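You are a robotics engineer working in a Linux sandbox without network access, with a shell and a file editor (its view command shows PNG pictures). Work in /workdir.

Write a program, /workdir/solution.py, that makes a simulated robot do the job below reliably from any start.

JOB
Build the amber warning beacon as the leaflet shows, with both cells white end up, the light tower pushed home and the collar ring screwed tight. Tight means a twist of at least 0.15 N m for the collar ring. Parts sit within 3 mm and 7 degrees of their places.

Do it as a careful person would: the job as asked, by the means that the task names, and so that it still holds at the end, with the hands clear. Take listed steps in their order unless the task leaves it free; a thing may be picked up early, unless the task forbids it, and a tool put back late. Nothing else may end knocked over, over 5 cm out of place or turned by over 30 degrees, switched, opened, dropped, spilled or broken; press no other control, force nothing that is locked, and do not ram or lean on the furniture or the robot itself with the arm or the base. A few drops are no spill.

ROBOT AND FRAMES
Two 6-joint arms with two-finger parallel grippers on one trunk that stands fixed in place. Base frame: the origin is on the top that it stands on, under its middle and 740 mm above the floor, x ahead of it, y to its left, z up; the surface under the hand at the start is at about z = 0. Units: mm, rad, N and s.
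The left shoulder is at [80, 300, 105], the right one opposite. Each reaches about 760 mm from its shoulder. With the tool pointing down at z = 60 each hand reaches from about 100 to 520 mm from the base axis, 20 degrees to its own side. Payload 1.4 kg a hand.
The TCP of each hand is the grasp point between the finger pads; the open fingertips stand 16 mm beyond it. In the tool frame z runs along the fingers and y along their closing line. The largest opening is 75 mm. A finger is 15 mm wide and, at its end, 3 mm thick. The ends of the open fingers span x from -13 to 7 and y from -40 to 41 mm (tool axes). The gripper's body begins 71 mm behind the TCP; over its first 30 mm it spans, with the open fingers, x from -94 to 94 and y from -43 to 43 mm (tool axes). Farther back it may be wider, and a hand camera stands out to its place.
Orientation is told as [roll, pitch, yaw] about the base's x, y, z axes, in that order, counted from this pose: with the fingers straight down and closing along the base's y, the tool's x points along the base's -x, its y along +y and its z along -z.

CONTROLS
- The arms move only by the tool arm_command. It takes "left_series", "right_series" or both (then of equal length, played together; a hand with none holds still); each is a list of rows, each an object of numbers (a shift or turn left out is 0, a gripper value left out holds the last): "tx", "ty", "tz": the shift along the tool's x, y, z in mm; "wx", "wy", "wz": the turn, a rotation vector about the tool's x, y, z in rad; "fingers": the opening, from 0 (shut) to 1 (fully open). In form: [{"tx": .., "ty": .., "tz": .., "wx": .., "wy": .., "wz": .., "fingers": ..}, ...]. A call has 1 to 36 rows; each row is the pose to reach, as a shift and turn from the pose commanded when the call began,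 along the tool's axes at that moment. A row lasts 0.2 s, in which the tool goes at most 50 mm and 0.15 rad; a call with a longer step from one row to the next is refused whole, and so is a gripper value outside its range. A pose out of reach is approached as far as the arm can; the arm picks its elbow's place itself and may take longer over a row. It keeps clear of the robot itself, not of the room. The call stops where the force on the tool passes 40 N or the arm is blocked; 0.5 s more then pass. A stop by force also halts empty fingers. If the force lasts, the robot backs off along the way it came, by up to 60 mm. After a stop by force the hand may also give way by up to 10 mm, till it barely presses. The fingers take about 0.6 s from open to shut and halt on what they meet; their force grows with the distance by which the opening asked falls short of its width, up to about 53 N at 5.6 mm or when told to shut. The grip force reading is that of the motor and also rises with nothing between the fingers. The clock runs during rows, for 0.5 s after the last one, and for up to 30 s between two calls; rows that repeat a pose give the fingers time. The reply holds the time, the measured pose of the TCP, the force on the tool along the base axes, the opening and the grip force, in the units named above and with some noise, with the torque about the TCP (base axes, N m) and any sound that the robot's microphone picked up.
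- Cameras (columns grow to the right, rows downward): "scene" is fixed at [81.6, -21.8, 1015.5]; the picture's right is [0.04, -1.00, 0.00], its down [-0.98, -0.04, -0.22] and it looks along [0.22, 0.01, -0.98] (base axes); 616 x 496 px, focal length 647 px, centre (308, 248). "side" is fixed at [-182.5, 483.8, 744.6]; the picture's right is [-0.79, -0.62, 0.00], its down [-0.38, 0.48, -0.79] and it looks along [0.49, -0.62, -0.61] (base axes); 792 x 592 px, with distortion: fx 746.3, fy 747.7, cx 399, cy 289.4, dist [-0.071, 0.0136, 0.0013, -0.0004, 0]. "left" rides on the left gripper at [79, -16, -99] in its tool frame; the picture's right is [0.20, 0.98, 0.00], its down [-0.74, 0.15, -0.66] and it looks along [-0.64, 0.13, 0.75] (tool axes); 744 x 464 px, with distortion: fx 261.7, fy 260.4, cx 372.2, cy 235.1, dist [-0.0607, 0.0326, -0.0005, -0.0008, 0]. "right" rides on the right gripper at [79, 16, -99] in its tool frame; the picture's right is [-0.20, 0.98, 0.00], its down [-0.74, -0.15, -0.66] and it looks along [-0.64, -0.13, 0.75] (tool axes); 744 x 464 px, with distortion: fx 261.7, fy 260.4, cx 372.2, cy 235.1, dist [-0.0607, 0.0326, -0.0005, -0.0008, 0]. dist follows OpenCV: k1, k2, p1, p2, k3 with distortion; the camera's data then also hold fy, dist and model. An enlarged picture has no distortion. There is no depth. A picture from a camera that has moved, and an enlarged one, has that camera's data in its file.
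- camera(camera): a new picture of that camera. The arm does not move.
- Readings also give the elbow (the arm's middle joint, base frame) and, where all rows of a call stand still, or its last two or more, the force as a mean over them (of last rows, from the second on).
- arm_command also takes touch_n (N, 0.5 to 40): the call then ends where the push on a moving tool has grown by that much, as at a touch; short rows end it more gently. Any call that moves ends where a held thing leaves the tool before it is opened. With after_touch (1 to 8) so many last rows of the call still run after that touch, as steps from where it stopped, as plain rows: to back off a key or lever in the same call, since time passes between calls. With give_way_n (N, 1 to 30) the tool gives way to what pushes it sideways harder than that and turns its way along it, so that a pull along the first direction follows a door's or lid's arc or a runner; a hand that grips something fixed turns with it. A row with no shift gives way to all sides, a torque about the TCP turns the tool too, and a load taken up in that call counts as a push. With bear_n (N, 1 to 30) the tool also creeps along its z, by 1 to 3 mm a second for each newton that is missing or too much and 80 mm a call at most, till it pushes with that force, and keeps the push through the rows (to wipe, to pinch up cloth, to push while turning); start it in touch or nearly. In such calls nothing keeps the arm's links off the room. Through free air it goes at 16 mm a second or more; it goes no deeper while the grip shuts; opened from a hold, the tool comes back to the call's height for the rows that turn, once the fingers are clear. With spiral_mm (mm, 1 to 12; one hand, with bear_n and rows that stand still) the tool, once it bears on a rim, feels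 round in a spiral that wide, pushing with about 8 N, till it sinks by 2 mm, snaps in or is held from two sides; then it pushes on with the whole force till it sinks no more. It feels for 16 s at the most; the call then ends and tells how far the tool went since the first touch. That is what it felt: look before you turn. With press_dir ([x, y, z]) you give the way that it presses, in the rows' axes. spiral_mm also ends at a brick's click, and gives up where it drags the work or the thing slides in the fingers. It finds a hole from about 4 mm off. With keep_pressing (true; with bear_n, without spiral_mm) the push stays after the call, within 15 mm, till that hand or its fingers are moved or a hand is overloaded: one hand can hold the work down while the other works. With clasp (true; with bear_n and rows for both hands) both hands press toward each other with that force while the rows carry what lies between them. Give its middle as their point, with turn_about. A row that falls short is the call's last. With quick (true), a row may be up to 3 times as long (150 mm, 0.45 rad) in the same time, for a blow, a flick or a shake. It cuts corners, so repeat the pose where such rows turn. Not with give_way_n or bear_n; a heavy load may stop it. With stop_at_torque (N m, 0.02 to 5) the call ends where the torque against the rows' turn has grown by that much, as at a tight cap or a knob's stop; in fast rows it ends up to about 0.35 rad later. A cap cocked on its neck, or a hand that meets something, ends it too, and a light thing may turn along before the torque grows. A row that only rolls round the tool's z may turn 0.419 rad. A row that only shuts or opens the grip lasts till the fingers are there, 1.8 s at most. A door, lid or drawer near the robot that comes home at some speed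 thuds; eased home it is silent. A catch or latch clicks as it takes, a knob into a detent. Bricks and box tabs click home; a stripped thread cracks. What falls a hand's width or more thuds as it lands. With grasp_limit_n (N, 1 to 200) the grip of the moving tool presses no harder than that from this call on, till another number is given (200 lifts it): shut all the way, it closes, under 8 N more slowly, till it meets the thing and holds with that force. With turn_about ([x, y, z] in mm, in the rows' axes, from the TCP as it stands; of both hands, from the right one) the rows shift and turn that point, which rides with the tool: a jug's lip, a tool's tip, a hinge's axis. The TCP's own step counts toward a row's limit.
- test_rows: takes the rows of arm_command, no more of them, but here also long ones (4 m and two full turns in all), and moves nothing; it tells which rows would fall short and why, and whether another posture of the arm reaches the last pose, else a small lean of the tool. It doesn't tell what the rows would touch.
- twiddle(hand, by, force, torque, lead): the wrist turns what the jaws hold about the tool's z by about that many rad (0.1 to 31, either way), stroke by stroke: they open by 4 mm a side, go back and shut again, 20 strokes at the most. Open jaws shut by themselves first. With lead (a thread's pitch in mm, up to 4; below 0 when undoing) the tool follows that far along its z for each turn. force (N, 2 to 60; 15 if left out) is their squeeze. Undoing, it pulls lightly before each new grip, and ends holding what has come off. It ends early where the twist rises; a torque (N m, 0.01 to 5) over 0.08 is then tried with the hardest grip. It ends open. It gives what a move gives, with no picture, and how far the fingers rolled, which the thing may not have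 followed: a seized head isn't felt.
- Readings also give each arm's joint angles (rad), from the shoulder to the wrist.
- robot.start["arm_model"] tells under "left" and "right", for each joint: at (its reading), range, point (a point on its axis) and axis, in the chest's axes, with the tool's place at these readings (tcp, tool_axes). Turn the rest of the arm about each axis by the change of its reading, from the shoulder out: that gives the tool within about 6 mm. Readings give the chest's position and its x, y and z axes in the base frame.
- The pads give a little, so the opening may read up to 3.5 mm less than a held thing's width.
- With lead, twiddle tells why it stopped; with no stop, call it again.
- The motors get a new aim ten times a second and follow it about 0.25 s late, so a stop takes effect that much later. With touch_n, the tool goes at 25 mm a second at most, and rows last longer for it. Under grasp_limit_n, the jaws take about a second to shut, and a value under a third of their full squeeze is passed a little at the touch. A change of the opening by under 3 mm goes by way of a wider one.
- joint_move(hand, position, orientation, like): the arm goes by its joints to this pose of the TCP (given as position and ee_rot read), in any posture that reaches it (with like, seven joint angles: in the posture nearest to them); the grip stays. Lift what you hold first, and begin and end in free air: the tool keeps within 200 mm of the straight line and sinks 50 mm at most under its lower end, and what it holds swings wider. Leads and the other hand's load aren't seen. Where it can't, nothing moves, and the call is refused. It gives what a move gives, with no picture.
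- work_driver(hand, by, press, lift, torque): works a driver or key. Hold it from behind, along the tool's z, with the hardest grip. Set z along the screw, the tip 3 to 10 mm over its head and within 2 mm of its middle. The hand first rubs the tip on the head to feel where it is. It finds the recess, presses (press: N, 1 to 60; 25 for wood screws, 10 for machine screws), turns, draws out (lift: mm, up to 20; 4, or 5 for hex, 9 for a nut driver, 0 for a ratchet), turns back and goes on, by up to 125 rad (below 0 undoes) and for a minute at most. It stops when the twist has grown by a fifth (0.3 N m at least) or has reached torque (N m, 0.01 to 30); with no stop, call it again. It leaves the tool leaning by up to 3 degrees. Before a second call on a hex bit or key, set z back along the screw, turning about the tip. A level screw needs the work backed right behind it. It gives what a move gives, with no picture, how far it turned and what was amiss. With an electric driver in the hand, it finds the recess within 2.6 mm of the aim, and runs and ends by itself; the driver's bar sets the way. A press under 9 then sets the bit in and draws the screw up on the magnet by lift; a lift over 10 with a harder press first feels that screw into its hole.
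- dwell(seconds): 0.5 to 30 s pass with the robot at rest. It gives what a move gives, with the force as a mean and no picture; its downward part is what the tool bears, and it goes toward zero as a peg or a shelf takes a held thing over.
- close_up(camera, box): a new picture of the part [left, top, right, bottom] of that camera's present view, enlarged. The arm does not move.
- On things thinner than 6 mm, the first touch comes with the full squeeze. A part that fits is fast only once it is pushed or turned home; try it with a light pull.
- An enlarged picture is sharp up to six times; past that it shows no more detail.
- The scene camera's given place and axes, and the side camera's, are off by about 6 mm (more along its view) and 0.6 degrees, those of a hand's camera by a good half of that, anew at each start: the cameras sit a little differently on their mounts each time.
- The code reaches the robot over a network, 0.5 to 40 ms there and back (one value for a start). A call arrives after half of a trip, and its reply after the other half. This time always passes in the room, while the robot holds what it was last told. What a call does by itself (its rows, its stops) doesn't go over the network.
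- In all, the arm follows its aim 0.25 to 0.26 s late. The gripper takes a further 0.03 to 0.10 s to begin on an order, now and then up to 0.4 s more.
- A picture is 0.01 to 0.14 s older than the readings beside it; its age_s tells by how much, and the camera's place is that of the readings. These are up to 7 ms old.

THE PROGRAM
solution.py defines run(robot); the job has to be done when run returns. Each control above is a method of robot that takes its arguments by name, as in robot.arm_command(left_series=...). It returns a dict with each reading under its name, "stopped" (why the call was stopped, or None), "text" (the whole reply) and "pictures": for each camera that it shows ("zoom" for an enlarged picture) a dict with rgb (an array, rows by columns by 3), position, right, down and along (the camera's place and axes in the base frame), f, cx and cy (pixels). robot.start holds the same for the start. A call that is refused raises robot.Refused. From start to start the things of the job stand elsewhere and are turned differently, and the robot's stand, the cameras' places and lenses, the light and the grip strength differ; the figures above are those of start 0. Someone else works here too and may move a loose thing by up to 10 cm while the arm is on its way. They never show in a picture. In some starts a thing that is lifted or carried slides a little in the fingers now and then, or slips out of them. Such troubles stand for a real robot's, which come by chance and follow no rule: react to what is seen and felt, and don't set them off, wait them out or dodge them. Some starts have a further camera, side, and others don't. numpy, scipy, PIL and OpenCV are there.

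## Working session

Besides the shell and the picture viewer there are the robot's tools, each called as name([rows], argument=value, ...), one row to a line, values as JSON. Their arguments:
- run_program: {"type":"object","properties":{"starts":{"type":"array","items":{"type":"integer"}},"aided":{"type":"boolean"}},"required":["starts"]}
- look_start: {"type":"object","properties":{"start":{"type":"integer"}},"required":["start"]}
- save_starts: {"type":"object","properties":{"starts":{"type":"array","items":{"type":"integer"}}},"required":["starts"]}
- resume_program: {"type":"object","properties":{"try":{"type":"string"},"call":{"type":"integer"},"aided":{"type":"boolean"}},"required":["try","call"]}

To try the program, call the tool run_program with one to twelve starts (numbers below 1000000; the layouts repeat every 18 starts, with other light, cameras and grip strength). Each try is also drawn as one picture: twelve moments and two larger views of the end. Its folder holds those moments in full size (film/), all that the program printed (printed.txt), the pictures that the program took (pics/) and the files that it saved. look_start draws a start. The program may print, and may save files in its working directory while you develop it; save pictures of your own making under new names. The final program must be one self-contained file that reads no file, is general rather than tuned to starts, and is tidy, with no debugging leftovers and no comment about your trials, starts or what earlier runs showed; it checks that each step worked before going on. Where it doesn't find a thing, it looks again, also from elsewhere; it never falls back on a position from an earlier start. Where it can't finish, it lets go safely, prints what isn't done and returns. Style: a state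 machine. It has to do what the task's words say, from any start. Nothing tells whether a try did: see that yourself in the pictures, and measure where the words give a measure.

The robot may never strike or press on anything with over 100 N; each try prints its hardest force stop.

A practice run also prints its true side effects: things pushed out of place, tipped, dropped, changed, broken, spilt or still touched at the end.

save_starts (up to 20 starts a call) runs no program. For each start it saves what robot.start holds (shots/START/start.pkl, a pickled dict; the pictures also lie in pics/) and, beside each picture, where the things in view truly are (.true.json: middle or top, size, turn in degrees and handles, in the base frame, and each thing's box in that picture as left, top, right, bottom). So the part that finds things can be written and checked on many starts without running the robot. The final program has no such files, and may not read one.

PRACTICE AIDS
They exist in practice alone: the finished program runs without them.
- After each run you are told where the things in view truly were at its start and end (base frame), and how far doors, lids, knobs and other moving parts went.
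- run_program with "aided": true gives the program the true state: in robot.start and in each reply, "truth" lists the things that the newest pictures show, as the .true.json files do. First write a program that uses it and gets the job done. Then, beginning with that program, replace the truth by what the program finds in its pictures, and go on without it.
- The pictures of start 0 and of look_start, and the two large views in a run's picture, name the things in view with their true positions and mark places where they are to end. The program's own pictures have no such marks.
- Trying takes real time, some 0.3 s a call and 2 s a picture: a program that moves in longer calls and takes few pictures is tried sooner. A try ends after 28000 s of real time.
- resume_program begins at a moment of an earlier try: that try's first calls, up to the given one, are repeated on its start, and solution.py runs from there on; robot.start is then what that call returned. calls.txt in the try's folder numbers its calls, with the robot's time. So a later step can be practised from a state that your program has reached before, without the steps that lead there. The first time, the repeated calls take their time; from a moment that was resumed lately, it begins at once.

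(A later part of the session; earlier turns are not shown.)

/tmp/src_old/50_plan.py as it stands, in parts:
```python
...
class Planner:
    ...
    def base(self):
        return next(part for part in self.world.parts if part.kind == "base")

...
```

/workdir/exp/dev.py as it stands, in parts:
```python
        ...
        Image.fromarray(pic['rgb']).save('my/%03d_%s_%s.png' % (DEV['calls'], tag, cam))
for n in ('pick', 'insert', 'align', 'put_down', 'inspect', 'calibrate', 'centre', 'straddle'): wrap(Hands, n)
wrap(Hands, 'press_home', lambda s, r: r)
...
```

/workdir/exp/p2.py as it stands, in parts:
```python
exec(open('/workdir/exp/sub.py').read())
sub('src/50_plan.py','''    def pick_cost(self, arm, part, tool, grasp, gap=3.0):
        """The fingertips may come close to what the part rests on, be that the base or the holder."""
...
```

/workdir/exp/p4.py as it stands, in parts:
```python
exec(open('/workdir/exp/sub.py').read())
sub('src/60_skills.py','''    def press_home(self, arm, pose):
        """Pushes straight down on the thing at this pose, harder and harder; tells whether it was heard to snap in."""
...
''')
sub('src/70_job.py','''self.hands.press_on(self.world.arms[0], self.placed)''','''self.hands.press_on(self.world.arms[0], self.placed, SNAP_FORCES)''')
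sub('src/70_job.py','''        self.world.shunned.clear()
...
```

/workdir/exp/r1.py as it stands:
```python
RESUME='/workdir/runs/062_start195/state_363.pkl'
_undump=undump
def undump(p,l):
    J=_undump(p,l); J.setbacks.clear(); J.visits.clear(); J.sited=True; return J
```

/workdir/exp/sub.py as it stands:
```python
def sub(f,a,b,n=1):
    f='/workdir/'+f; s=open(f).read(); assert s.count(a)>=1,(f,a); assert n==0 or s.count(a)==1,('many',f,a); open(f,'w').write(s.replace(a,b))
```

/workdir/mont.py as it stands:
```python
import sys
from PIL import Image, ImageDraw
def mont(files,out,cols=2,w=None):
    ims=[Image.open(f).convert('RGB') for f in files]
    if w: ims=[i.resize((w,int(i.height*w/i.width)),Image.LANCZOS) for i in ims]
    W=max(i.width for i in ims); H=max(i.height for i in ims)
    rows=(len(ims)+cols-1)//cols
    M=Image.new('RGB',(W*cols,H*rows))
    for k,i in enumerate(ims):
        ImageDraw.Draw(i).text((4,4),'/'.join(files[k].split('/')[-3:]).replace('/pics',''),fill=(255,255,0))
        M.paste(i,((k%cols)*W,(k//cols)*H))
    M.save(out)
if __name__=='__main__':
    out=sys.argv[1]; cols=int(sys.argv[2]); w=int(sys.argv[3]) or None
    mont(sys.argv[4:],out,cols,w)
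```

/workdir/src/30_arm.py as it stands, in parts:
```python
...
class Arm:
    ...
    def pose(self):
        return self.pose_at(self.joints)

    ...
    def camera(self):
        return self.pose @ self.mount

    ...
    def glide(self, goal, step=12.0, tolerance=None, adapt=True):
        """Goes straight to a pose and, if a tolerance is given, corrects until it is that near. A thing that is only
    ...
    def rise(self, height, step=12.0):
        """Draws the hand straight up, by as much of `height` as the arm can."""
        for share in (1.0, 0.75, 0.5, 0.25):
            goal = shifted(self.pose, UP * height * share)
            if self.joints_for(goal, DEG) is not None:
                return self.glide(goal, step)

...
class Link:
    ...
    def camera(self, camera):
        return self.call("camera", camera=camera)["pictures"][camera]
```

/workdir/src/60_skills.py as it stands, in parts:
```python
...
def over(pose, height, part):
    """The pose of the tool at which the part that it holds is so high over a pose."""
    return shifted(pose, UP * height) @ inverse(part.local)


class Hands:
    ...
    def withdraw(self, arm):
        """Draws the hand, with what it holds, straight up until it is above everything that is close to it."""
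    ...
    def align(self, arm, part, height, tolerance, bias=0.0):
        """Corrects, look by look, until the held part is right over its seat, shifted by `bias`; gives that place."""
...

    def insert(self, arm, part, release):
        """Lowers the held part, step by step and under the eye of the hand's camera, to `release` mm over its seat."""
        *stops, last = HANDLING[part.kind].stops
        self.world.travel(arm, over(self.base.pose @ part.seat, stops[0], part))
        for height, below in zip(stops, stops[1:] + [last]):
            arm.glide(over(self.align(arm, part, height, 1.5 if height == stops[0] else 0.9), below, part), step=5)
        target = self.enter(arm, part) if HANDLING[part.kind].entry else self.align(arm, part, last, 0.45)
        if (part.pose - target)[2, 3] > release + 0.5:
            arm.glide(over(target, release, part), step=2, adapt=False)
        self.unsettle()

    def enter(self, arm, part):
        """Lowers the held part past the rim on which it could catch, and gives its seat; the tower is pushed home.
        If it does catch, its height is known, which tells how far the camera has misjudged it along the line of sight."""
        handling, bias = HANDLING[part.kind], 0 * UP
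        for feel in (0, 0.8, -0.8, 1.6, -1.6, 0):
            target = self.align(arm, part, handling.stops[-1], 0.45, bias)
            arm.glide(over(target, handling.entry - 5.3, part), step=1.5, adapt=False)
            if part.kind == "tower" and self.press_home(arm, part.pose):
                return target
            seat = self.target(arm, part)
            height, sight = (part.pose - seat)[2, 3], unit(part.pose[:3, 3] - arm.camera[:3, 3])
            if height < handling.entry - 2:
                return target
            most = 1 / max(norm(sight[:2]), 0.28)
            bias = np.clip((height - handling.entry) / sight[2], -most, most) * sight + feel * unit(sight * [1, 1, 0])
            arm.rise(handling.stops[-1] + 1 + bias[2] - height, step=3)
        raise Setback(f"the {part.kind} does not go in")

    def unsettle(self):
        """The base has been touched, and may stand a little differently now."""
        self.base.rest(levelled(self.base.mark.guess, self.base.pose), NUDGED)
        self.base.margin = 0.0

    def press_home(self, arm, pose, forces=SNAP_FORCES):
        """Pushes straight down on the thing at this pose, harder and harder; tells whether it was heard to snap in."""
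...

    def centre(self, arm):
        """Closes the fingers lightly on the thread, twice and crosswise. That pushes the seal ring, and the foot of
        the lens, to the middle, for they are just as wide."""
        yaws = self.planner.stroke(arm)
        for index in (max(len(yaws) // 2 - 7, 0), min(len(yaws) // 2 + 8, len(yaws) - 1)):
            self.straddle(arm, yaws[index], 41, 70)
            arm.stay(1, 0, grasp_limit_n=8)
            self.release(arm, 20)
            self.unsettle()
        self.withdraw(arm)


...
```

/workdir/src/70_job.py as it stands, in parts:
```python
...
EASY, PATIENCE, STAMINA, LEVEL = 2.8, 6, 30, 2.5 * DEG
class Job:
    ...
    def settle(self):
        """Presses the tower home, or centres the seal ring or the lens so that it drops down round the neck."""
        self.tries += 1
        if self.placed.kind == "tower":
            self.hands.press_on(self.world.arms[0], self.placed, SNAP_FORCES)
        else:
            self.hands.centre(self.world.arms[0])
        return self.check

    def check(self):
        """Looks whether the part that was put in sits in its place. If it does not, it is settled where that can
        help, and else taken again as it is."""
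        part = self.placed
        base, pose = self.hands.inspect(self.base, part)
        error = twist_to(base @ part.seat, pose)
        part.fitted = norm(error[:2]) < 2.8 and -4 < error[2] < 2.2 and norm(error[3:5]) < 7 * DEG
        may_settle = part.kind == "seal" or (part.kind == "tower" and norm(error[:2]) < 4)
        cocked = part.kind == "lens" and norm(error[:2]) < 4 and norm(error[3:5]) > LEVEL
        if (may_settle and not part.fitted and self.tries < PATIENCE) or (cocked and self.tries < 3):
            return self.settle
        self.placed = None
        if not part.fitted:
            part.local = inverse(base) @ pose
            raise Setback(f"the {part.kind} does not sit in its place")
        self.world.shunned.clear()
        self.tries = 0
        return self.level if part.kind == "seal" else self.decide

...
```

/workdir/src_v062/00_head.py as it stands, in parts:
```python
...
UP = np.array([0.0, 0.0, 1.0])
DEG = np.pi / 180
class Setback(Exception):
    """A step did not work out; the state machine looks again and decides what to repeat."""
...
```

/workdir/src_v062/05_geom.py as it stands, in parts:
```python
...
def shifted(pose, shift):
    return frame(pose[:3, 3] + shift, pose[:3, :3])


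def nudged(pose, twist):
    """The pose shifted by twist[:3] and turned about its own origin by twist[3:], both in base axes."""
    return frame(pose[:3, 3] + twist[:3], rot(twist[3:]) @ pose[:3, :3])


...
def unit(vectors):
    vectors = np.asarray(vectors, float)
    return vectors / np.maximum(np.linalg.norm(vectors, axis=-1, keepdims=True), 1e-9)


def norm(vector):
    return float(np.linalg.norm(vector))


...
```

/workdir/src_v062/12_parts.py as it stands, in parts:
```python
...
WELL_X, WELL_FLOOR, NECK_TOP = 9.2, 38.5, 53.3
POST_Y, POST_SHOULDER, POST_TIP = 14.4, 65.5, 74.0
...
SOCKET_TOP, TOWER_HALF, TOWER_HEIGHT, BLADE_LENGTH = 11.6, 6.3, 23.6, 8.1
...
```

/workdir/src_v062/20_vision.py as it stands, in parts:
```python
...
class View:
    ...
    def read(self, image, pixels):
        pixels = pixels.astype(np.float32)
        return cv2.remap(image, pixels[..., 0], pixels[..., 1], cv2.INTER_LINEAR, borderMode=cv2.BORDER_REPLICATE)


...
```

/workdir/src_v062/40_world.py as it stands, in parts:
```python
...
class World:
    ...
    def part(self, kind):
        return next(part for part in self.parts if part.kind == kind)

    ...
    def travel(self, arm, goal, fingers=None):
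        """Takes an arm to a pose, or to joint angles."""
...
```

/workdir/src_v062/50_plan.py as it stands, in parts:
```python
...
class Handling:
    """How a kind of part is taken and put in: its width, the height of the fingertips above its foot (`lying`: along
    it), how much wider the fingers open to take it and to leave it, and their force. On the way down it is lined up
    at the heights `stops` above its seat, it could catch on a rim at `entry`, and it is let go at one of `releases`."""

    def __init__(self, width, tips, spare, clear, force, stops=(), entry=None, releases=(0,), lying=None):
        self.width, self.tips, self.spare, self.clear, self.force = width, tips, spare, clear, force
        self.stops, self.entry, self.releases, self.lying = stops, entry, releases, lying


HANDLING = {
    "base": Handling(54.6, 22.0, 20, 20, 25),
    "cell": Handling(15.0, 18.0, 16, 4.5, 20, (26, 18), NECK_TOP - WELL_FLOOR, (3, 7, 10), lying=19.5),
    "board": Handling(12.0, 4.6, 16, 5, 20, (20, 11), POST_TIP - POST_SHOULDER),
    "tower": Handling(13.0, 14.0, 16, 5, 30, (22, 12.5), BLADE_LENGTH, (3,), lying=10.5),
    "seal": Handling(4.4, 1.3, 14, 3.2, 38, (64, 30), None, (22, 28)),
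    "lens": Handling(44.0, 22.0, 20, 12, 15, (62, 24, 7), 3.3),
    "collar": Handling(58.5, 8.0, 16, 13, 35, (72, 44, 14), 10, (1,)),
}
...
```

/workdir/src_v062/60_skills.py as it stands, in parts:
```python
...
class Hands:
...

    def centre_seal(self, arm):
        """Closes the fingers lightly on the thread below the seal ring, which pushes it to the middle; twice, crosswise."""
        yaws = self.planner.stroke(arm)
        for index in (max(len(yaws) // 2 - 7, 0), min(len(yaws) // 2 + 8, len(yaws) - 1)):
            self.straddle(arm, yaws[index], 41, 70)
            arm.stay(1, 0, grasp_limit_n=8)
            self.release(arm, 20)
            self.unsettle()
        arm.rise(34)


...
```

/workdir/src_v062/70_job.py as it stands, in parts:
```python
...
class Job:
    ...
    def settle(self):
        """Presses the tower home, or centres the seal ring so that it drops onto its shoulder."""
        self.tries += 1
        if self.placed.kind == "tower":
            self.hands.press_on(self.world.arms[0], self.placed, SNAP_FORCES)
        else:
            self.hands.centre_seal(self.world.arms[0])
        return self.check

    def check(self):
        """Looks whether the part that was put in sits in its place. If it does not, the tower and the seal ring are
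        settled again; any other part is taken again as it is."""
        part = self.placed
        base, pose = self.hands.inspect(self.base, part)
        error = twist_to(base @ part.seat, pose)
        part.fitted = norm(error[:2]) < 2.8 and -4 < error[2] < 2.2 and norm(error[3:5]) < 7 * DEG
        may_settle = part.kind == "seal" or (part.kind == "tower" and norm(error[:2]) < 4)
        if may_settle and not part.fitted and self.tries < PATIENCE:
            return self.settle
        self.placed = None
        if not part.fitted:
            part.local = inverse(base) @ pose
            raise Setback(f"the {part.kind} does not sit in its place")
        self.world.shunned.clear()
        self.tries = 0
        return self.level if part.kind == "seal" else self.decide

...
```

resume_program(try="062_start195", call=363, aided=true)

```text
start 195: the program ran to its end; ended at 639 s after 35 calls; force stops 0; side effects: bc collar is still touched; picture: runs/063_start195/film.png
truly, at the start (base frame, mm): beacon base middle [379.0, -192.0, 37.0], turned -159.0 degrees; blue cell middle [216.0, -198.0, 14.0], turned 101.0 degrees; blue cell middle [406.0, -298.0, 14.0], turned 81.0 degrees; round flasher board middle [228.0, -321.0, 6.0], turned 79.0 degrees; seal ring middle [302.0, -61.0, 27.0], turned 89.0 degrees; amber lens middle [93.0, -119.0, 31.0], turned -28.0 degrees; light tower middle [237.0, -254.0, 7.0], turned -122.0 degrees; collar ring middle [332.0, -364.0, 10.0], turned -103.0 degrees; red lens middle [388.0, 310.0, 22.0], turned -94.0 degrees; flasher board middle [416.0, 214.0, 21.0], turned -90.0 degrees; flasher board middle [372.0, 214.0, 21.0], turned -90.0 degrees; parts holder middle [393.0, 190.0, 10.0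], turned -90.0 degrees; flasher board middle [416.0, 166.0, 21.0], turned -90.0 degrees; flasher board middle [372.0, 166.0, 21.0], turned -90.0 degrees; light bar base middle [273.0, 355.0, 16.0], turned -90.0 degrees; speaker middle [273.0, 190.0, 9.0], turned 90.0 degrees
truly, at the end (base frame, mm): beacon base middle [286.0, -205.0, 37.0], turned 172.0 degrees; blue cell middle [277.0, -204.0, 52.0], turned 3.0 degrees; blue cell middle [295.0, -207.0, 52.0], turned 145.0 degrees; round flasher board middle [287.0, -205.0, 72.0], turned 172.0 degrees; seal ring middle [286.0, -205.0, 48.0], turned 23.0 degrees; amber lens middle [286.0, -205.0, 81.0], turned -55.0 degrees; light tower middle [287.0, -206.0, 86.0], turned 172.0 degrees; collar ring middle [287.0, -205.0, 100.0], turned -66.0 degrees; light bar base middle [273.0, 355.0, 16.0], turned -90.0 degrees; parts holder middle [340.0, -62.0, 15.0], turned -91.0 degrees; red lens middle [388.0, 310.0, 22.0], turned -94.0 degrees; speaker middle [273.0, 190.0, 9.0], turned 90.0 degrees; flasher board middle [372.0, 214.0, 21.0], turned -90.0 degrees; leaflet middle [553.0, -111.0, 133.0], turned -87.0 degrees; flasher board middle [416.0, 214.0, 21.0], turned -90.0 degrees; flasher board middle [372.0, 166.0, 21.0], turned -90.0 degrees
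fit: the collar cannot be brought over its seat as it is held
fit: no clear way for the right arm
set_aside: no clear way for the right arm
set_aside: no clear way for the right arm
set_aside: no clear way for the right arm
set_aside: no clear way for the right arm
set_aside: no clear way for the right arm
set_aside: no clear way for the right arm
no clear way for the right arm
no clear way for the right arm
no clear way for the right arm
Not done: fitting the collar, tightening the collar
```

```bash
cd /workdir && cut -c1-180 runs/063_start195/log.txt | head -90; ls runs/063_start195/my
```

```text
[363 0s] STATE 363 check
[363 0s] == CHECK lens
[363 0s] INSPECT base lens
[364 602s]    arm r 2  F [1.3, -0.6, -0.8] T [0.0, -0.05, 0.01] w 74.9 0.1  
[365 602s] look base q 0.91 n 144 moved [-0.12 -0.73  0.95] [ 0.  -0.1  0. ] sd [2.1 2.1 1.5] -> [ 280.3 -210.8    1. ] yaw -6.7 tilt 0.1
[365 602s] look lens q 0.91 n 115 moved [ 1.82  0.89 -1.57] [ 0.3 -1.1 -0. ] sd [1. 1. 2.] -> [ 282.  -209.9   49.4] yaw -21.7 tilt 1.2
[365 602s] STATE 365 fetch
[365 602s] == FETCH collar
[365 602s] DIRECT collar
[365 602s] direct => (np.float64(0.4), ('right', 0, 'skew 0', 1, False)) cpu 0.5
[365 602s] PICK right collar 
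[366 606s]    arm r 10  F [0.7, -1.1, 0.4] T [0.0, 0.01, -0.03] w 74.9 0.1  
[367 606s] look collar q 0.91 n 166 moved [ 0.31  0.4  -0.38] [-0.2 -0.  -0. ] sd [1.6 1.6 1.5] -> [ 328.4 -369.4   -0.4] yaw 1.8 tilt 0.2
[368 607s]    arm r 1  F [-0.6, 0.2, 0.7] T [-0.01, -0.02, 0.0] w 74.9 0.1  
[369 608s]    arm r 2  F [1.8, 0.1, 0.7] T [0.02, 0.04, -0.02] w 74.9 0.1  
[370 608s] look collar q 0.91 n 165 moved [ 0.11 -0.58 -0.72] [-0.2 -0.2  0. ] sd [1.5 1.5 1.5] -> [ 328.4 -370.1   -0.8] yaw 1.4 tilt 0.3
[371 609s]    arm r 2  F [-1.7, 0.7, 0.8] T [-0.03, 0.02, -0.02] w 74.9 0.1  
[372 610s]    arm r 1  F [0.9, -0.4, 0.2] T [-0.02, 0.0, 0.0] w 74.9 0.0  
[373 611s]    arm r 1  F [-0.2, 0.3, -0.4] T [-0.04, 0.03, 0.0] w 74.9 0.1  
[374 611s]    arm r 1  F [-2.2, 0.8, -0.1] T [-0.04, -0.03, -0.01] w 74.9 0.0  
[375 611s] look collar q 0.91 n 165 moved [ 0.3  -0.28 -0.29] [-0.2 -0.  -0. ] sd [1.5 1.5 1.5] -> [ 328.6 -370.    -0.4] yaw 2.2 tilt 0.2
[376 613s]    arm r 2  F [-0.3, -0.1, -1.0] T [0.04, 0.01, -0.01] w 63.0 0.1  
[377 614s]    arm r 1 {'grasp_limit_n': 35} F [0.6, 0.8, 0.5] T [0.01, 0.01, -0.03] w 57.8 30.3  
[378 616s]    arm r 4  F [1.2, 0.5, -1.6] T [-0.02, -0.03, 0.04] w 57.8 30.7  
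[379 616s] look collar q 0.93 n 161 moved [ 0.49 -0.12  0.14] [-0.1 -0.2  0. ] sd [2.4 0.8 2.5] -> [ 328.8 -370.9   20.5] yaw 2.1 tilt 0.3
[379 616s] STATE 379 fit
[379 616s] == FIT collar
[379 616s] INSERT right collar 1
[380 620s]    arm r 15  F [0.8, -0.9, 0.2] T [-0.02, -0.01, 0.02] w 57.8 30.8  
[380 620s] ALIGN right collar 72 1.5
[381 620s] look base q 0.93 n 140 moved [-0.53  0.39  0.48] [ 0.  -0.1  0. ] sd [1.6 1.6 1.4] -> [ 279.9 -210.1    0.5] yaw -6.7 tilt 0.1
[381 620s] look collar q 0.95 n 165 moved [ 0.12 -0.01 -0.11] [ 0.  -0.1 -0. ] sd [2.3 1.1 2.5] -> [ 282.3 -210.3  116.2] yaw 38.0 tilt 0.4
[381 620s]   off collar away 2.25 side -0.65 h 74.35 [ 0.1 -0.2 -0.4]
[382 622s]    arm r 1  F [1.2, -0.1, 0.0] T [0.02, 0.02, 0.04] w 57.8 30.6  
[383 622s] look base q 0.87 n 140 moved [-0.53  0.78  0.31] [-0.1 -0.1 -0. ] sd [1.5 1.5 1.4] -> [ 279.7 -209.6    0.3] yaw -6.7 tilt 0.2
[383 622s] look collar q 0.94 n 164 moved [ 0.11 -0.   -0.12] [ 0.  -0.1 -0. ] sd [2.3 1.1 2.5] -> [ 280.6 -210.2  113.7] yaw 38.1 tilt 0.1
[383 622s]   off collar away 0.67 side -0.80 h 71.96 [ 0.   0.1 -0.3]
[384 625s]    arm r 6  F [0.9, 0.1, 4.1] T [0.03, -0.07, -0.02] w 57.8 30.2  
[384 625s] ALIGN right collar 44 0.9
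[385 625s] look base q 0.92 n 139 moved [0.21 0.1  0.01] [-0. -0. -0.] sd [1.5 1.5 1.4] -> [ 280.3 -210.     0. ] yaw -6.7 tilt 0.1
[385 625s] look collar q 0.91 n 129 moved [ 0.11  0.04 -0.07] [ 0.1 -0.3  0. ] sd [2.3 1.1 2.5] -> [ 279.3 -210.1   88.4] yaw 38.2 tilt 0.2
[385 625s]   off collar away -1.08 side 0.10 h 46.93 [ 0.  -0.  -0.1]
[386 627s]    arm r 1  F [0.4, -0.1, 5.5] T [0.01, -0.07, -0.04] w 57.8 30.3  
[387 627s] look base q 0.91 n 134 moved [ 0.07  0.61 -0.14] [-0.  -0.1 -0. ] sd [1.5 1.5 1.4] -> [ 280.2 -209.5   -0.1] yaw -6.7 tilt 0.1
[387 627s] look collar q 0.91 n 128 moved [ 0.12  0.02 -0.09] [ 0.1 -0.2 -0. ] sd [2.3 1.1 2.5] -> [ 279.3 -209.5   88.3] yaw 38.3 tilt 0.4
[387 627s]   off collar away -1.02 side 0.10 h 47.02 [ 0.1 -0.1  0. ]
[388 629s]    arm r 1  F [0.8, -0.6, 5.4] T [0.04, -0.16, 0.0] w 57.8 29.9  
[389 629s] look base q 0.90 n 136 moved [0.15 0.09 0.11] [-0. -0. -0.] sd [1.5 1.5 1.4] -> [ 280.3 -209.9    0.1] yaw -6.7 tilt 0.1
[389 629s] look collar q 0.91 n 129 moved [ 0.12  0.04 -0.1 ] [ 0.1 -0.2  0. ] sd [2.3 1.1 2.5] -> [ 279.6 -209.9   88.3] yaw 38.2 tilt 0.4
[389 629s]   off collar away -0.79 side 0.12 h 46.78 [ 0.1 -0.2 -0.1]
[390 631s]    arm r 1  F [0.1, 0.2, 7.3] T [0.03, -0.13, -0.06] w 57.8 30.2  
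[391 631s] look base q 0.92 n 140 moved [ 0.06 -0.05  0.05] [-0. -0. -0.] sd [1.4 1.4 1.4] -> [ 280.3 -210.     0.1] yaw -6.7 tilt 0.1
[391 631s] look collar q 0.86 n 120 moved [ 0.78  0.31 -0.06] [ 1.1 -2.7  0. ] sd [2.3 1.1 2.5] -> [ 280.6 -209.7   87.2] yaw 38.2 tilt 3.3
[391 631s]   off collar away 0.12 side 0.12 h 45.93 [ 0.9 -2.5 -0.1]
[392 633s]    arm r 1  F [-1.5, 0.0, 4.5] T [0.02, -0.14, -0.01] w 57.8 30.4  
[393 633s] look base q 0.91 n 135 moved [-0.1  -0.31  0.48] [-0.1  0.  -0. ] sd [1.4 1.4 1.4] -> [ 280.1 -210.3    0.5] yaw -6.7 tilt 0.1
[393 633s] look collar q 0.86 n 120 moved [ 0.63  0.24 -0.33] [ 0.7 -1.7  0. ] sd [2.3 1.1 2.5] -> [ 280.8 -210.    87.9] yaw 38.3 tilt 2.5
[393 633s]   off collar away 0.37 side 0.04 h 46.32 [ 0.5 -1.6  0. ]
[394 635s]    arm r 1  F [-0.5, -0.9, 5.7] T [0.01, -0.17, 0.03] w 57.8 30.4  
[395 635s] look base q 0.91 n 133 moved [-0.03 -0.34  0.42] [0. 0. 0.] sd [1.4 1.4 1.4] -> [ 280.2 -210.3    0.5] yaw -6.7 tilt 0.0
[395 635s] look collar q 0.85 n 118 moved [ 1.2   0.49 -0.38] [ 1.6 -3.8  0. ] sd [2.3 1.1 2.5] -> [ 281.3 -210.1   87.1] yaw 38.4 tilt 4.4
[395 635s]   off collar away 1.18 side 0.02 h 45.19 [ 1.5 -4.1  0. ]
[396 637s]    arm r 1  F [-0.4, -0.6, 5.3] T [-0.03, -0.19, 0.03] w 57.8 30.3  
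[397 637s] look base q 0.93 n 130 moved [-1.3  -0.08  0.66] [-0.   0.2  0. ] sd [1.4 1.4 1.4] -> [ 278.9 -210.1    0.7] yaw -6.7 tilt 0.2
[397 637s] look collar q 0.86 n 117 moved [1.18 0.49 0.17] [ 2.  -4.5  0. ] sd [2.3 1.1 2.5] -> [ 280.  -209.9   87. ] yaw 38.6 tilt 5.1
[397 637s]   off collar away 0.74 side -0.05 h 45.04 [ 1.5 -4.1  0.3]
[397 637s] !! SETBACK fit the collar cannot be brought over its seat as it is held | align:2109 < g:2652 < insert:2119 < g:2652
[397 637s] == RECOVER collar
[398 639s]    arm r 1  F [-1.5, -1.2, -0.5] T [-0.01, 0.02, -0.04] w 57.8 30.9  
[398 639s] STATE 398 fit
[398 639s] == FIT collar
[398 639s] INSERT right collar 1
[398 639s] !! SETBACK fit no clear way for the right arm | route:1159 < travel:1169 < insert:2117 < g:2652
[398 639s] == RECOVER collar
[398 639s] == SET_ASIDE collar
[398 639s] PUT_DOWN right 
[398 639s] !! SETBACK set_aside no clear way for the right arm | route:1159 < travel:1169 < put_down:2080 < g:2652
[398 639s] == RECOVER collar
[398 639s] == SET_ASIDE collar
[398 639s] PUT_DOWN right 
[398 639s] !! SETBACK set_aside no clear way for the right arm | route:1159 < travel:1169 < put_down:2080 < g:2652
[398 639s] == RECOVER collar
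[398 639s] == SET_ASIDE collar
[398 639s] PUT_DOWN right 
[398 639s] !! SETBACK set_aside no clear way for the right arm | route:1159 < travel:1169 < put_down:2080 < g:2652
[398 639s] == RECOVER collar
[398 639s] == SET_ASIDE collar
[398 639s] PUT_DOWN right 
[398 639s] !! SETBACK set_aside no clear way for the right arm | route:1159 < travel:1169 < put_down:2080 < g:2652
[398 639s] == RECOVER collar
365_base_lens.jpg
367_collar.jpg
370_collar.jpg
375_collar.jpg
379_collar.jpg
381_base_collar.jpg
383_base_collar.jpg
385_base_collar.jpg
387_base_collar.jpg
389_base_collar.jpg
391_base_collar.jpg
393_base_collar.jpg
395_base_collar.jpg
397_base_collar.jpg
```

```bash
cd /workdir && M=runs/062_start195/my; N=runs/063_start195/my; python mont.py pics/m1.png 2 740 $M/365_base_lens.jpg $N/365_base_lens.jpg $N/383_base_collar.jpg $N/385_base_collar.jpg
```

```text
(no output)
```

View /workdir/pics/m1.png

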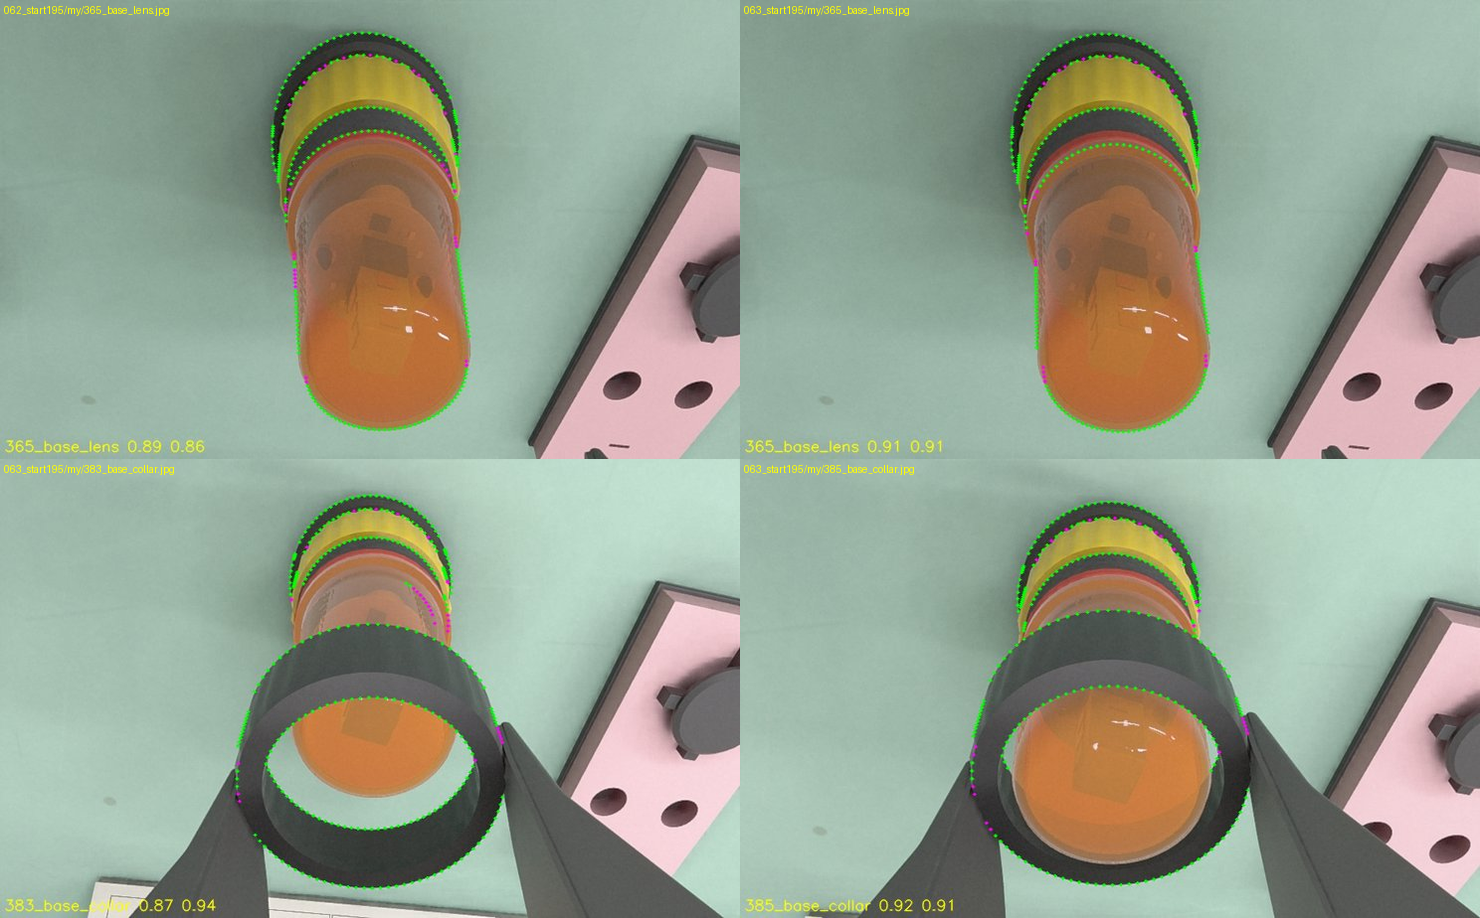

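```bash
cd /workdir && python - <<'E'
exec(open('exp/sub.py').read())
# revert lens centring
sub('src/60_skills.py','''    def centre(self, arm):
        """Closes the fingers lightly on the thread, twice and crosswise. That pushes the seal ring, and the foot of
        the lens, to the middle, for they are just as wide.\"\"\"''','''    def centre_seal(self, arm):
        """Closes the fingers lightly on the thread below the seal ring, which pushes it to the middle; twice, crosswise."""''')
sub('src/60_skills.py','''            self.unsettle()
        self.withdraw(arm)


# ---''','''            self.unsettle()
        arm.rise(34)


# ---''')
sub('src/70_job.py','''        """Presses the tower home, or centres the seal ring or the lens so that it drops down round the neck."""''','''        """Presses the tower home, or centres the seal ring so that it drops onto its shoulder."""''')
sub('src/70_job.py','self.hands.centre(','self.hands.centre_seal(')
sub('src/70_job.py','''        """Looks whether the part that was put in sits in its place. If it does not, it is settled where that can
        help, and else taken again as it is."""''','''        """Looks whether the part that was put in sits in its place. If it does not, the tower and the seal ring are
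        settled again; any other part is taken again as it is."""''')
sub('src/70_job.py','''        cocked = part.kind == "lens" and norm(error[:2]) < 4 and norm(error[3:5]) > LEVEL
        if (may_settle and not part.fitted and self.tries < PATIENCE) or (cocked and self.tries < 3):
''','''        if may_settle and not part.fitted and self.tries < PATIENCE:
''')
sub('exp/dev.py',"'centre'","'centre_seal'")
# rims
sub('src/50_plan.py','''    at the heights `stops` above its seat, it could catch on a rim at `entry`, and it is let go at one of `releases`."""

    def __init__(self, width, tips, spare, clear, force, stops=(), entry=None, releases=(0,), lying=None):
        self.width, self.tips, self.spare, self.clear, self.force = width, tips, spare, clear, force
        self.stops, self.entry, self.releases, self.lying = stops, entry, releases, lying
''','''    at the heights `stops` above its seat, at the heights `rims` it could catch, and it is let go at one of `releases`."""

    def __init__(self, width, tips, spare, clear, force, stops=(), rims=(), releases=(0,), lying=None):
        self.width, self.tips, self.spare, self.clear, self.force = width, tips, spare, clear, force
        self.stops, self.rims, self.releases, self.lying = stops, rims, releases, lying
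''')
sub('src/50_plan.py','(26, 18), NECK_TOP - WELL_FLOOR, (3, 7, 10)','(26, 18), (NECK_TOP - WELL_FLOOR,), (3, 7, 10)')
sub('src/50_plan.py','(20, 11), POST_TIP - POST_SHOULDER)','(20, 11), (POST_TIP - POST_SHOULDER,))')
sub('src/50_plan.py','(22, 12.5), BLADE_LENGTH, (3,)','(22, 12.5), (BLADE_LENGTH,), (3,)')
sub('src/50_plan.py','(64, 30), None, (22, 28)','(64, 30), (), (22, 28)')
sub('src/50_plan.py','(62, 24, 7), 3.3)','(62, 22, 7), (17.3, 3.3))')
sub('src/50_plan.py','(72, 44, 14), 10, (1,))','(72, 52, 38, 14), (46.8, 10), (1,))')
s=open('src/60_skills.py').read()
a=s.index('    def insert(self, arm, part, release):'); b=s.index('    def unsettle(self):')
s=s[:a]+'''    def insert(self, arm, part, release):
        """Lowers the held part, step by step and under the eye of the hand's camera, to `release` mm over its seat."""
        stops = HANDLING[part.kind].stops
        self.world.travel(arm, over(self.base.pose @ part.seat, stops[0], part))
        for stop, below in zip(stops, [*stops[1:], 0]):
            rim = next((rim for rim in HANDLING[part.kind].rims if below < rim < stop), None)
            if rim:
                target = self.enter(arm, part, stop, rim)
            else:
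                target = self.align(arm, part, stop, 1.5 if stop == stops[0] else 0.9 if below else 0.45)
            if below:
                arm.glide(over(target, below, part), step=5)
        if (part.pose - target)[2, 3] > release + 0.5:
            arm.glide(over(target, release, part), step=2, adapt=False)
        self.unsettle()

    def enter(self, arm, part, stop, rim):
        """Lowers the held part from a stop past a rim, and gives its seat; the tower is pushed home. If it catches on
        the rim, its height is known, which tells how far the camera has misjudged it along the line of sight."""
        bias = 0 * UP
        for feel in (0, 0.8, -0.8, 1.6, -1.6, 0):
            target = self.align(arm, part, stop, 0.45, bias)
            arm.glide(over(target, rim - 5.3, part), step=1.5, adapt=False)
            if part.kind == "tower" and self.press_home(arm, part.pose):
                return target
            seat = self.target(arm, part)
            height, sight = (part.pose - seat)[2, 3], unit(part.pose[:3, 3] - arm.camera[:3, 3])
            if height < rim - 2:
                return target
            most = 1 / max(norm(sight[:2]), 0.28)
            bias = np.clip((height - rim) / sight[2], -most, most) * sight + feel * unit(sight * [1, 1, 0])
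            arm.rise(stop + 1 + bias[2] - height, step=3)
        raise Setback(f"the {part.kind} does not go in")

'''+s[b:]
open('src/60_skills.py','w').write(s)
sub('src/30_arm.py','''        """Draws the hand straight up, by as much of `height` as the arm can."""
        for share in (1.0, 0.75, 0.5, 0.25):
            goal = shifted(self.pose, UP * height * share)
''','''        """Draws the hand straight up, by as much of `height` as the arm can; it gets higher if it leans outward."""
        outward = unit(np.cross(self.pose[:3, 3] - self.foot, UP))
        for share, lean in itertools.product((1.0, 0.75, 0.5, 0.25), (0, 3 * DEG, 6 * DEG)):
            goal = nudged(self.pose, np.r_[UP * height * share, lean * outward])
''')
E
grep -n "\.entry\|LEVEL\b" src/*.py; cat src/05_geom.py src/00_head.py
```

```text
src/70_job.py:3:EASY, PATIENCE, STAMINA, LEVEL = 2.8, 6, 30, 2.5 * DEG
src/70_job.py:213:        if tilt_of(inverse(base) @ pose) < LEVEL or self.tries == 2:
# ---------------------------------------------------------------- geometry

def rot(vector):
    return cv2.Rodrigues(np.asarray(vector, float))[0]


def rotvec(matrix):
    return cv2.Rodrigues(np.ascontiguousarray(matrix[:3, :3]))[0].ravel()


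def frame(position=(0, 0, 0), rotation=None):
    pose = np.eye(4)
    pose[:3, 3] = position
    if rotation is not None:
        pose[:3, :3] = rotation
    return pose


def upright(position, yaw=0.0):
    return frame(position, rot(UP * yaw))


def inverse(pose):
    return frame(-pose[:3, :3].T @ pose[:3, 3], pose[:3, :3].T)


def apply(pose, points):
    return np.asarray(points, float) @ pose[:3, :3].T + pose[:3, 3]


def shifted(pose, shift):
    return frame(pose[:3, 3] + shift, pose[:3, :3])


def nudged(pose, twist):
    """The pose shifted by twist[:3] and turned about its own origin by twist[3:], both in base axes."""
    return frame(pose[:3, 3] + twist[:3], rot(twist[3:]) @ pose[:3, :3])


def twist_to(start, end):
    return np.r_[end[:3, 3] - start[:3, 3], rotvec(end[:3, :3] @ start[:3, :3].T)]


def unit(vectors):
    vectors = np.asarray(vectors, float)
    return vectors / np.maximum(np.linalg.norm(vectors, axis=-1, keepdims=True), 1e-9)


def norm(vector):
    return float(np.linalg.norm(vector))


def wrapped(angle, period=2 * np.pi):
    return (angle + period / 2) % period - period / 2


def yaw_of(pose):
    return float(np.arctan2(pose[1, 0] - pose[0, 1], pose[0, 0] + pose[1, 1]))


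def tilt_of(pose):
    return float(np.arccos(np.clip(pose[2, 2], -1, 1)))


def quarters_of(pose):
    """0 for a thing that stands, 1 for one that lies on its side, 2 for one that is upside down."""
    return round(tilt_of(pose) / (np.pi / 2))


def first(items):
    return items[0]


def orthonormal(matrix):
    u, _, v = np.linalg.svd(matrix)
    return u @ v


"""Builds the amber warning beacon: cells, flasher board, light tower, seal ring, lens and collar ring.

Parts are found in the fixed cameras and then measured in enlarged hand-camera pictures by fitting their
outlines. The same pictures calibrate each arm, whose readings are some degrees off. A state machine takes the
leaflet's steps in order, looks at the result of each one, and repeats what did not work.
Units: mm, rad, N. Poses are 4 x 4 matrices in the base frame.
"""
import collections
import functools
import itertools

import cv2
import numpy as np
from scipy import ndimage

UP = np.array([0.0, 0.0, 1.0])
DEG = np.pi / 180


class Setback(Exception):
    """A step did not work out; the state machine looks again and decides what to repeat."""


class Missing(Setback):
    def __init__(self, part):
        super().__init__(f"the {part.kind} is not where it was expected")
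        self.part = part
```

```bash
cd /workdir && python - <<'E'
exec(open('exp/sub.py').read())
sub('src/30_arm.py','outward = unit(np.cross(self.pose[:3, 3] - self.foot, UP))','across = unit(np.cross(self.pose[:3, 3] - self.foot, UP))')
sub('src/30_arm.py','lean * outward]','lean * across]')
E
./build.sh exp/dev.py exp/r1.py && python -c "import ast;ast.parse(open('solution.py').read())"
```

```text
2733 solution.py
```

resume_program(try="062_start195", call=363, aided=true)

```text
start 195: the program ran to its end; ended at 818 s after 157 calls; force stops 0; side effects: none; picture: runs/064_start195/film.png
truly, at the start (base frame, mm): beacon base middle [379.0, -192.0, 37.0], turned -159.0 degrees; blue cell middle [216.0, -198.0, 14.0], turned 101.0 degrees; blue cell middle [406.0, -298.0, 14.0], turned 81.0 degrees; round flasher board middle [228.0, -321.0, 6.0], turned 79.0 degrees; seal ring middle [302.0, -61.0, 27.0], turned 89.0 degrees; amber lens middle [93.0, -119.0, 31.0], turned -28.0 degrees; light tower middle [237.0, -254.0, 7.0], turned -122.0 degrees; collar ring middle [332.0, -364.0, 10.0], turned -103.0 degrees; red lens middle [388.0, 310.0, 22.0], turned -94.0 degrees; flasher board middle [416.0, 214.0, 21.0], turned -90.0 degrees; flasher board middle [372.0, 214.0, 21.0], turned -90.0 degrees; parts holder middle [393.0, 190.0, 10.0], turned -90.0 degrees; flasher board middle [416.0, 166.0, 21.0], turned -90.0 degrees; flasher board middle [372.0, 166.0, 21.0], turned -90.0 degrees; light bar base middle [273.0, 355.0, 16.0], turned -90.0 degrees; speaker middle [273.0, 190.0, 9.0], turned 90.0 degrees
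truly, at the end (base frame, mm): beacon base middle [283.0, -211.0, 37.0], turned 116.0 degrees; seal ring middle [283.0, -211.0, 48.0], turned -32.0 degrees; amber lens middle [283.0, -211.0, 81.0], turned -111.0 degrees; collar ring middle [283.0, -211.0, 46.0], turned -130.0 degrees; light bar base middle [273.0, 355.0, 16.0], turned -90.0 degrees; parts holder middle [340.0, -62.0, 15.0], turned -91.0 degrees; red lens middle [388.0, 310.0, 22.0], turned -94.0 degrees; speaker middle [273.0, 190.0, 9.0], turned 90.0 degrees; flasher board middle [372.0, 214.0, 21.0], turned -90.0 degrees; flasher board middle [416.0, 214.0, 21.0], turned -90.0 degrees; flasher board middle [372.0, 166.0, 21.0], turned -90.0 degrees; parts holder middle [393.0, 190.0, 10.0], turned -90.0 degrees; flasher board middle [416.0, 166.0, 21.0], turned -90.0 degrees; leaflet middle [553.0, -111.0, 133.0], turned -87.0 degrees; leaflet middle [617.0, 355.0, 133.0], turned -90.0 degrees
The beacon is built.
```

```bash
cd /workdir && grep -E "off collar|ENTER|ALIGN|SETBACK|==|tighten =>" runs/064_start195/log.txt | cut -c1-150 | head -60
```

```text
[363 0s] == CHECK lens
[365 601s] == FETCH collar
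[381 617s] == FIT collar
[382 621s] ALIGN right collar 72 1.5
[383 621s]   off collar away 2.27 side 0.82 h 74.30 [ 0.1 -0.3  0.2]
[385 623s]   off collar away -0.72 side 0.38 h 71.36 [-0.   0.1  0.2]
[386 626s] ENTER right collar 52 46.8
[386 626s] ALIGN right collar 52 0.45 
[387 626s]   off collar away -1.43 side 0.31 h 52.20 [-0.2  0.3  0.1]
[389 627s]   off collar away -1.28 side 0.29 h 52.11 [-0.2  0.3  0.1]
[391 629s]   off collar away 0.11 side 0.43 h 52.00 [-0. -0. -0.]
[393 632s]   off collar away 0.85 side -0.08 h 42.92 [ 0.1 -0.3 -0. ]
[394 634s] ALIGN right collar 38 0.9
[395 634s]   off collar away 0.84 side -0.14 h 39.83 [ 0.1 -0.4  0.1]
[397 636s]   off collar away 0.73 side -0.16 h 38.69 [ 0.1 -0.3  0.1]
[398 639s] ENTER right collar 14 10
[398 639s] ALIGN right collar 14 0.45 
[399 639s]   off collar away -0.06 side -0.31 h 14.56 [ 0.3 -0.1 -0.3]
[401 641s]   off collar away 0.56 side -0.31 h 4.75 [ 0.3  0.1 -0. ]
[409 651s] == CHECK collar
[411 652s] == SCREW None
[429 680s] == SCREW None
[450 711s] == SCREW None
[468 740s] == SCREW None
[484 767s] == SCREW None
[498 792s] == TIGHTEN None
[517 812s] tighten => 0.3904677708663226 cpu 1.1
[518 812s] == FINISH None
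```

```bash
cd /workdir && awk -F'[][ ]' '$2>=484' runs/064_start195/log.txt | grep -E "turn |look base|height =>" | cut -c1-150 | head -50
```

```text
[484 767s] look base q 0.81 n 68 moved [-0.04 -0.22 -0.14] [ 0.1 -0.1  0. ] sd [2.1 2.1 1.4] -> [ 279.1 -211.3   -0.1] yaw -6.7 tilt 0.1
[484 767s] height => 35.5 turned 960 cpu 1.3
[486 776s] look base q 0.80 n 69 moved [ 0.12 -0.46 -0.15] [-0.1 -0.1  0. ] sd [1.6 1.6 1.5] -> [ 279.2 -211.7   -0.1] yaw -6.7 tilt 0.2
[490 782s] turn 106 press 8 lag 0.086 twist 0.004 z 59.5
[491 784s] turn 70 press 8 lag 0.018 twist -0.067 z 59.2
[492 785s] turn 34 press 8 lag 0.073 twist -0.010 z 59.1
[493 787s] turn -2 press 8 lag 0.142 twist 0.062 z 59.1
[494 789s] turn -38 press 8 lag 0.177 twist 0.094 z 59.0
[498 792s] look base q 0.75 n 68 moved [-0.37 -3.02  0.33] [-0.   0.1  0. ] sd [2.1 2.1 1.4] -> [ 278.8 -214.4    0.3] yaw -6.7 tilt 0.1
[498 792s] height => 34.5 turned 1140 cpu 0.9
[500 796s] look base q 0.87 n 71 moved [ 0.41  0.04 -0.12] [-0.1  0.1  0. ] sd [1.6 1.6 1.4] -> [ 279.3 -213.7   -0.1] yaw -6.7 tilt 0.1
[508 804s] turn 52 press 7 lag 0.012 twist -0.070 z 58.7
[509 805s] turn 52 press 14 lag 0.025 twist -0.057 z 58.4
[510 806s] turn 52 press 21 lag 0.024 twist -0.059 z 58.3
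[511 807s] turn 48 press 21 lag 0.351 twist 0.269 z 58.4
[512 808s] turn 44 press 21 lag 0.464 twist 0.381 z 58.4
[513 808s] turn 40 press 21 lag 0.482 twist 0.399 z 58.3
[514 810s] turn 43 press 10 lag 0.025 twist -0.058 z 58.3
[518 812s] look base q 0.58 n 74 moved [-1.7  -1.14 -0.45] [-0.2  0.1 -0. ] sd [2.1 2.1 1.4] -> [ 277.4 -214.8   -0.4] yaw -6.7 tilt 0.2
[518 812s] height => 35.0 turned 1140 cpu 1.4
```

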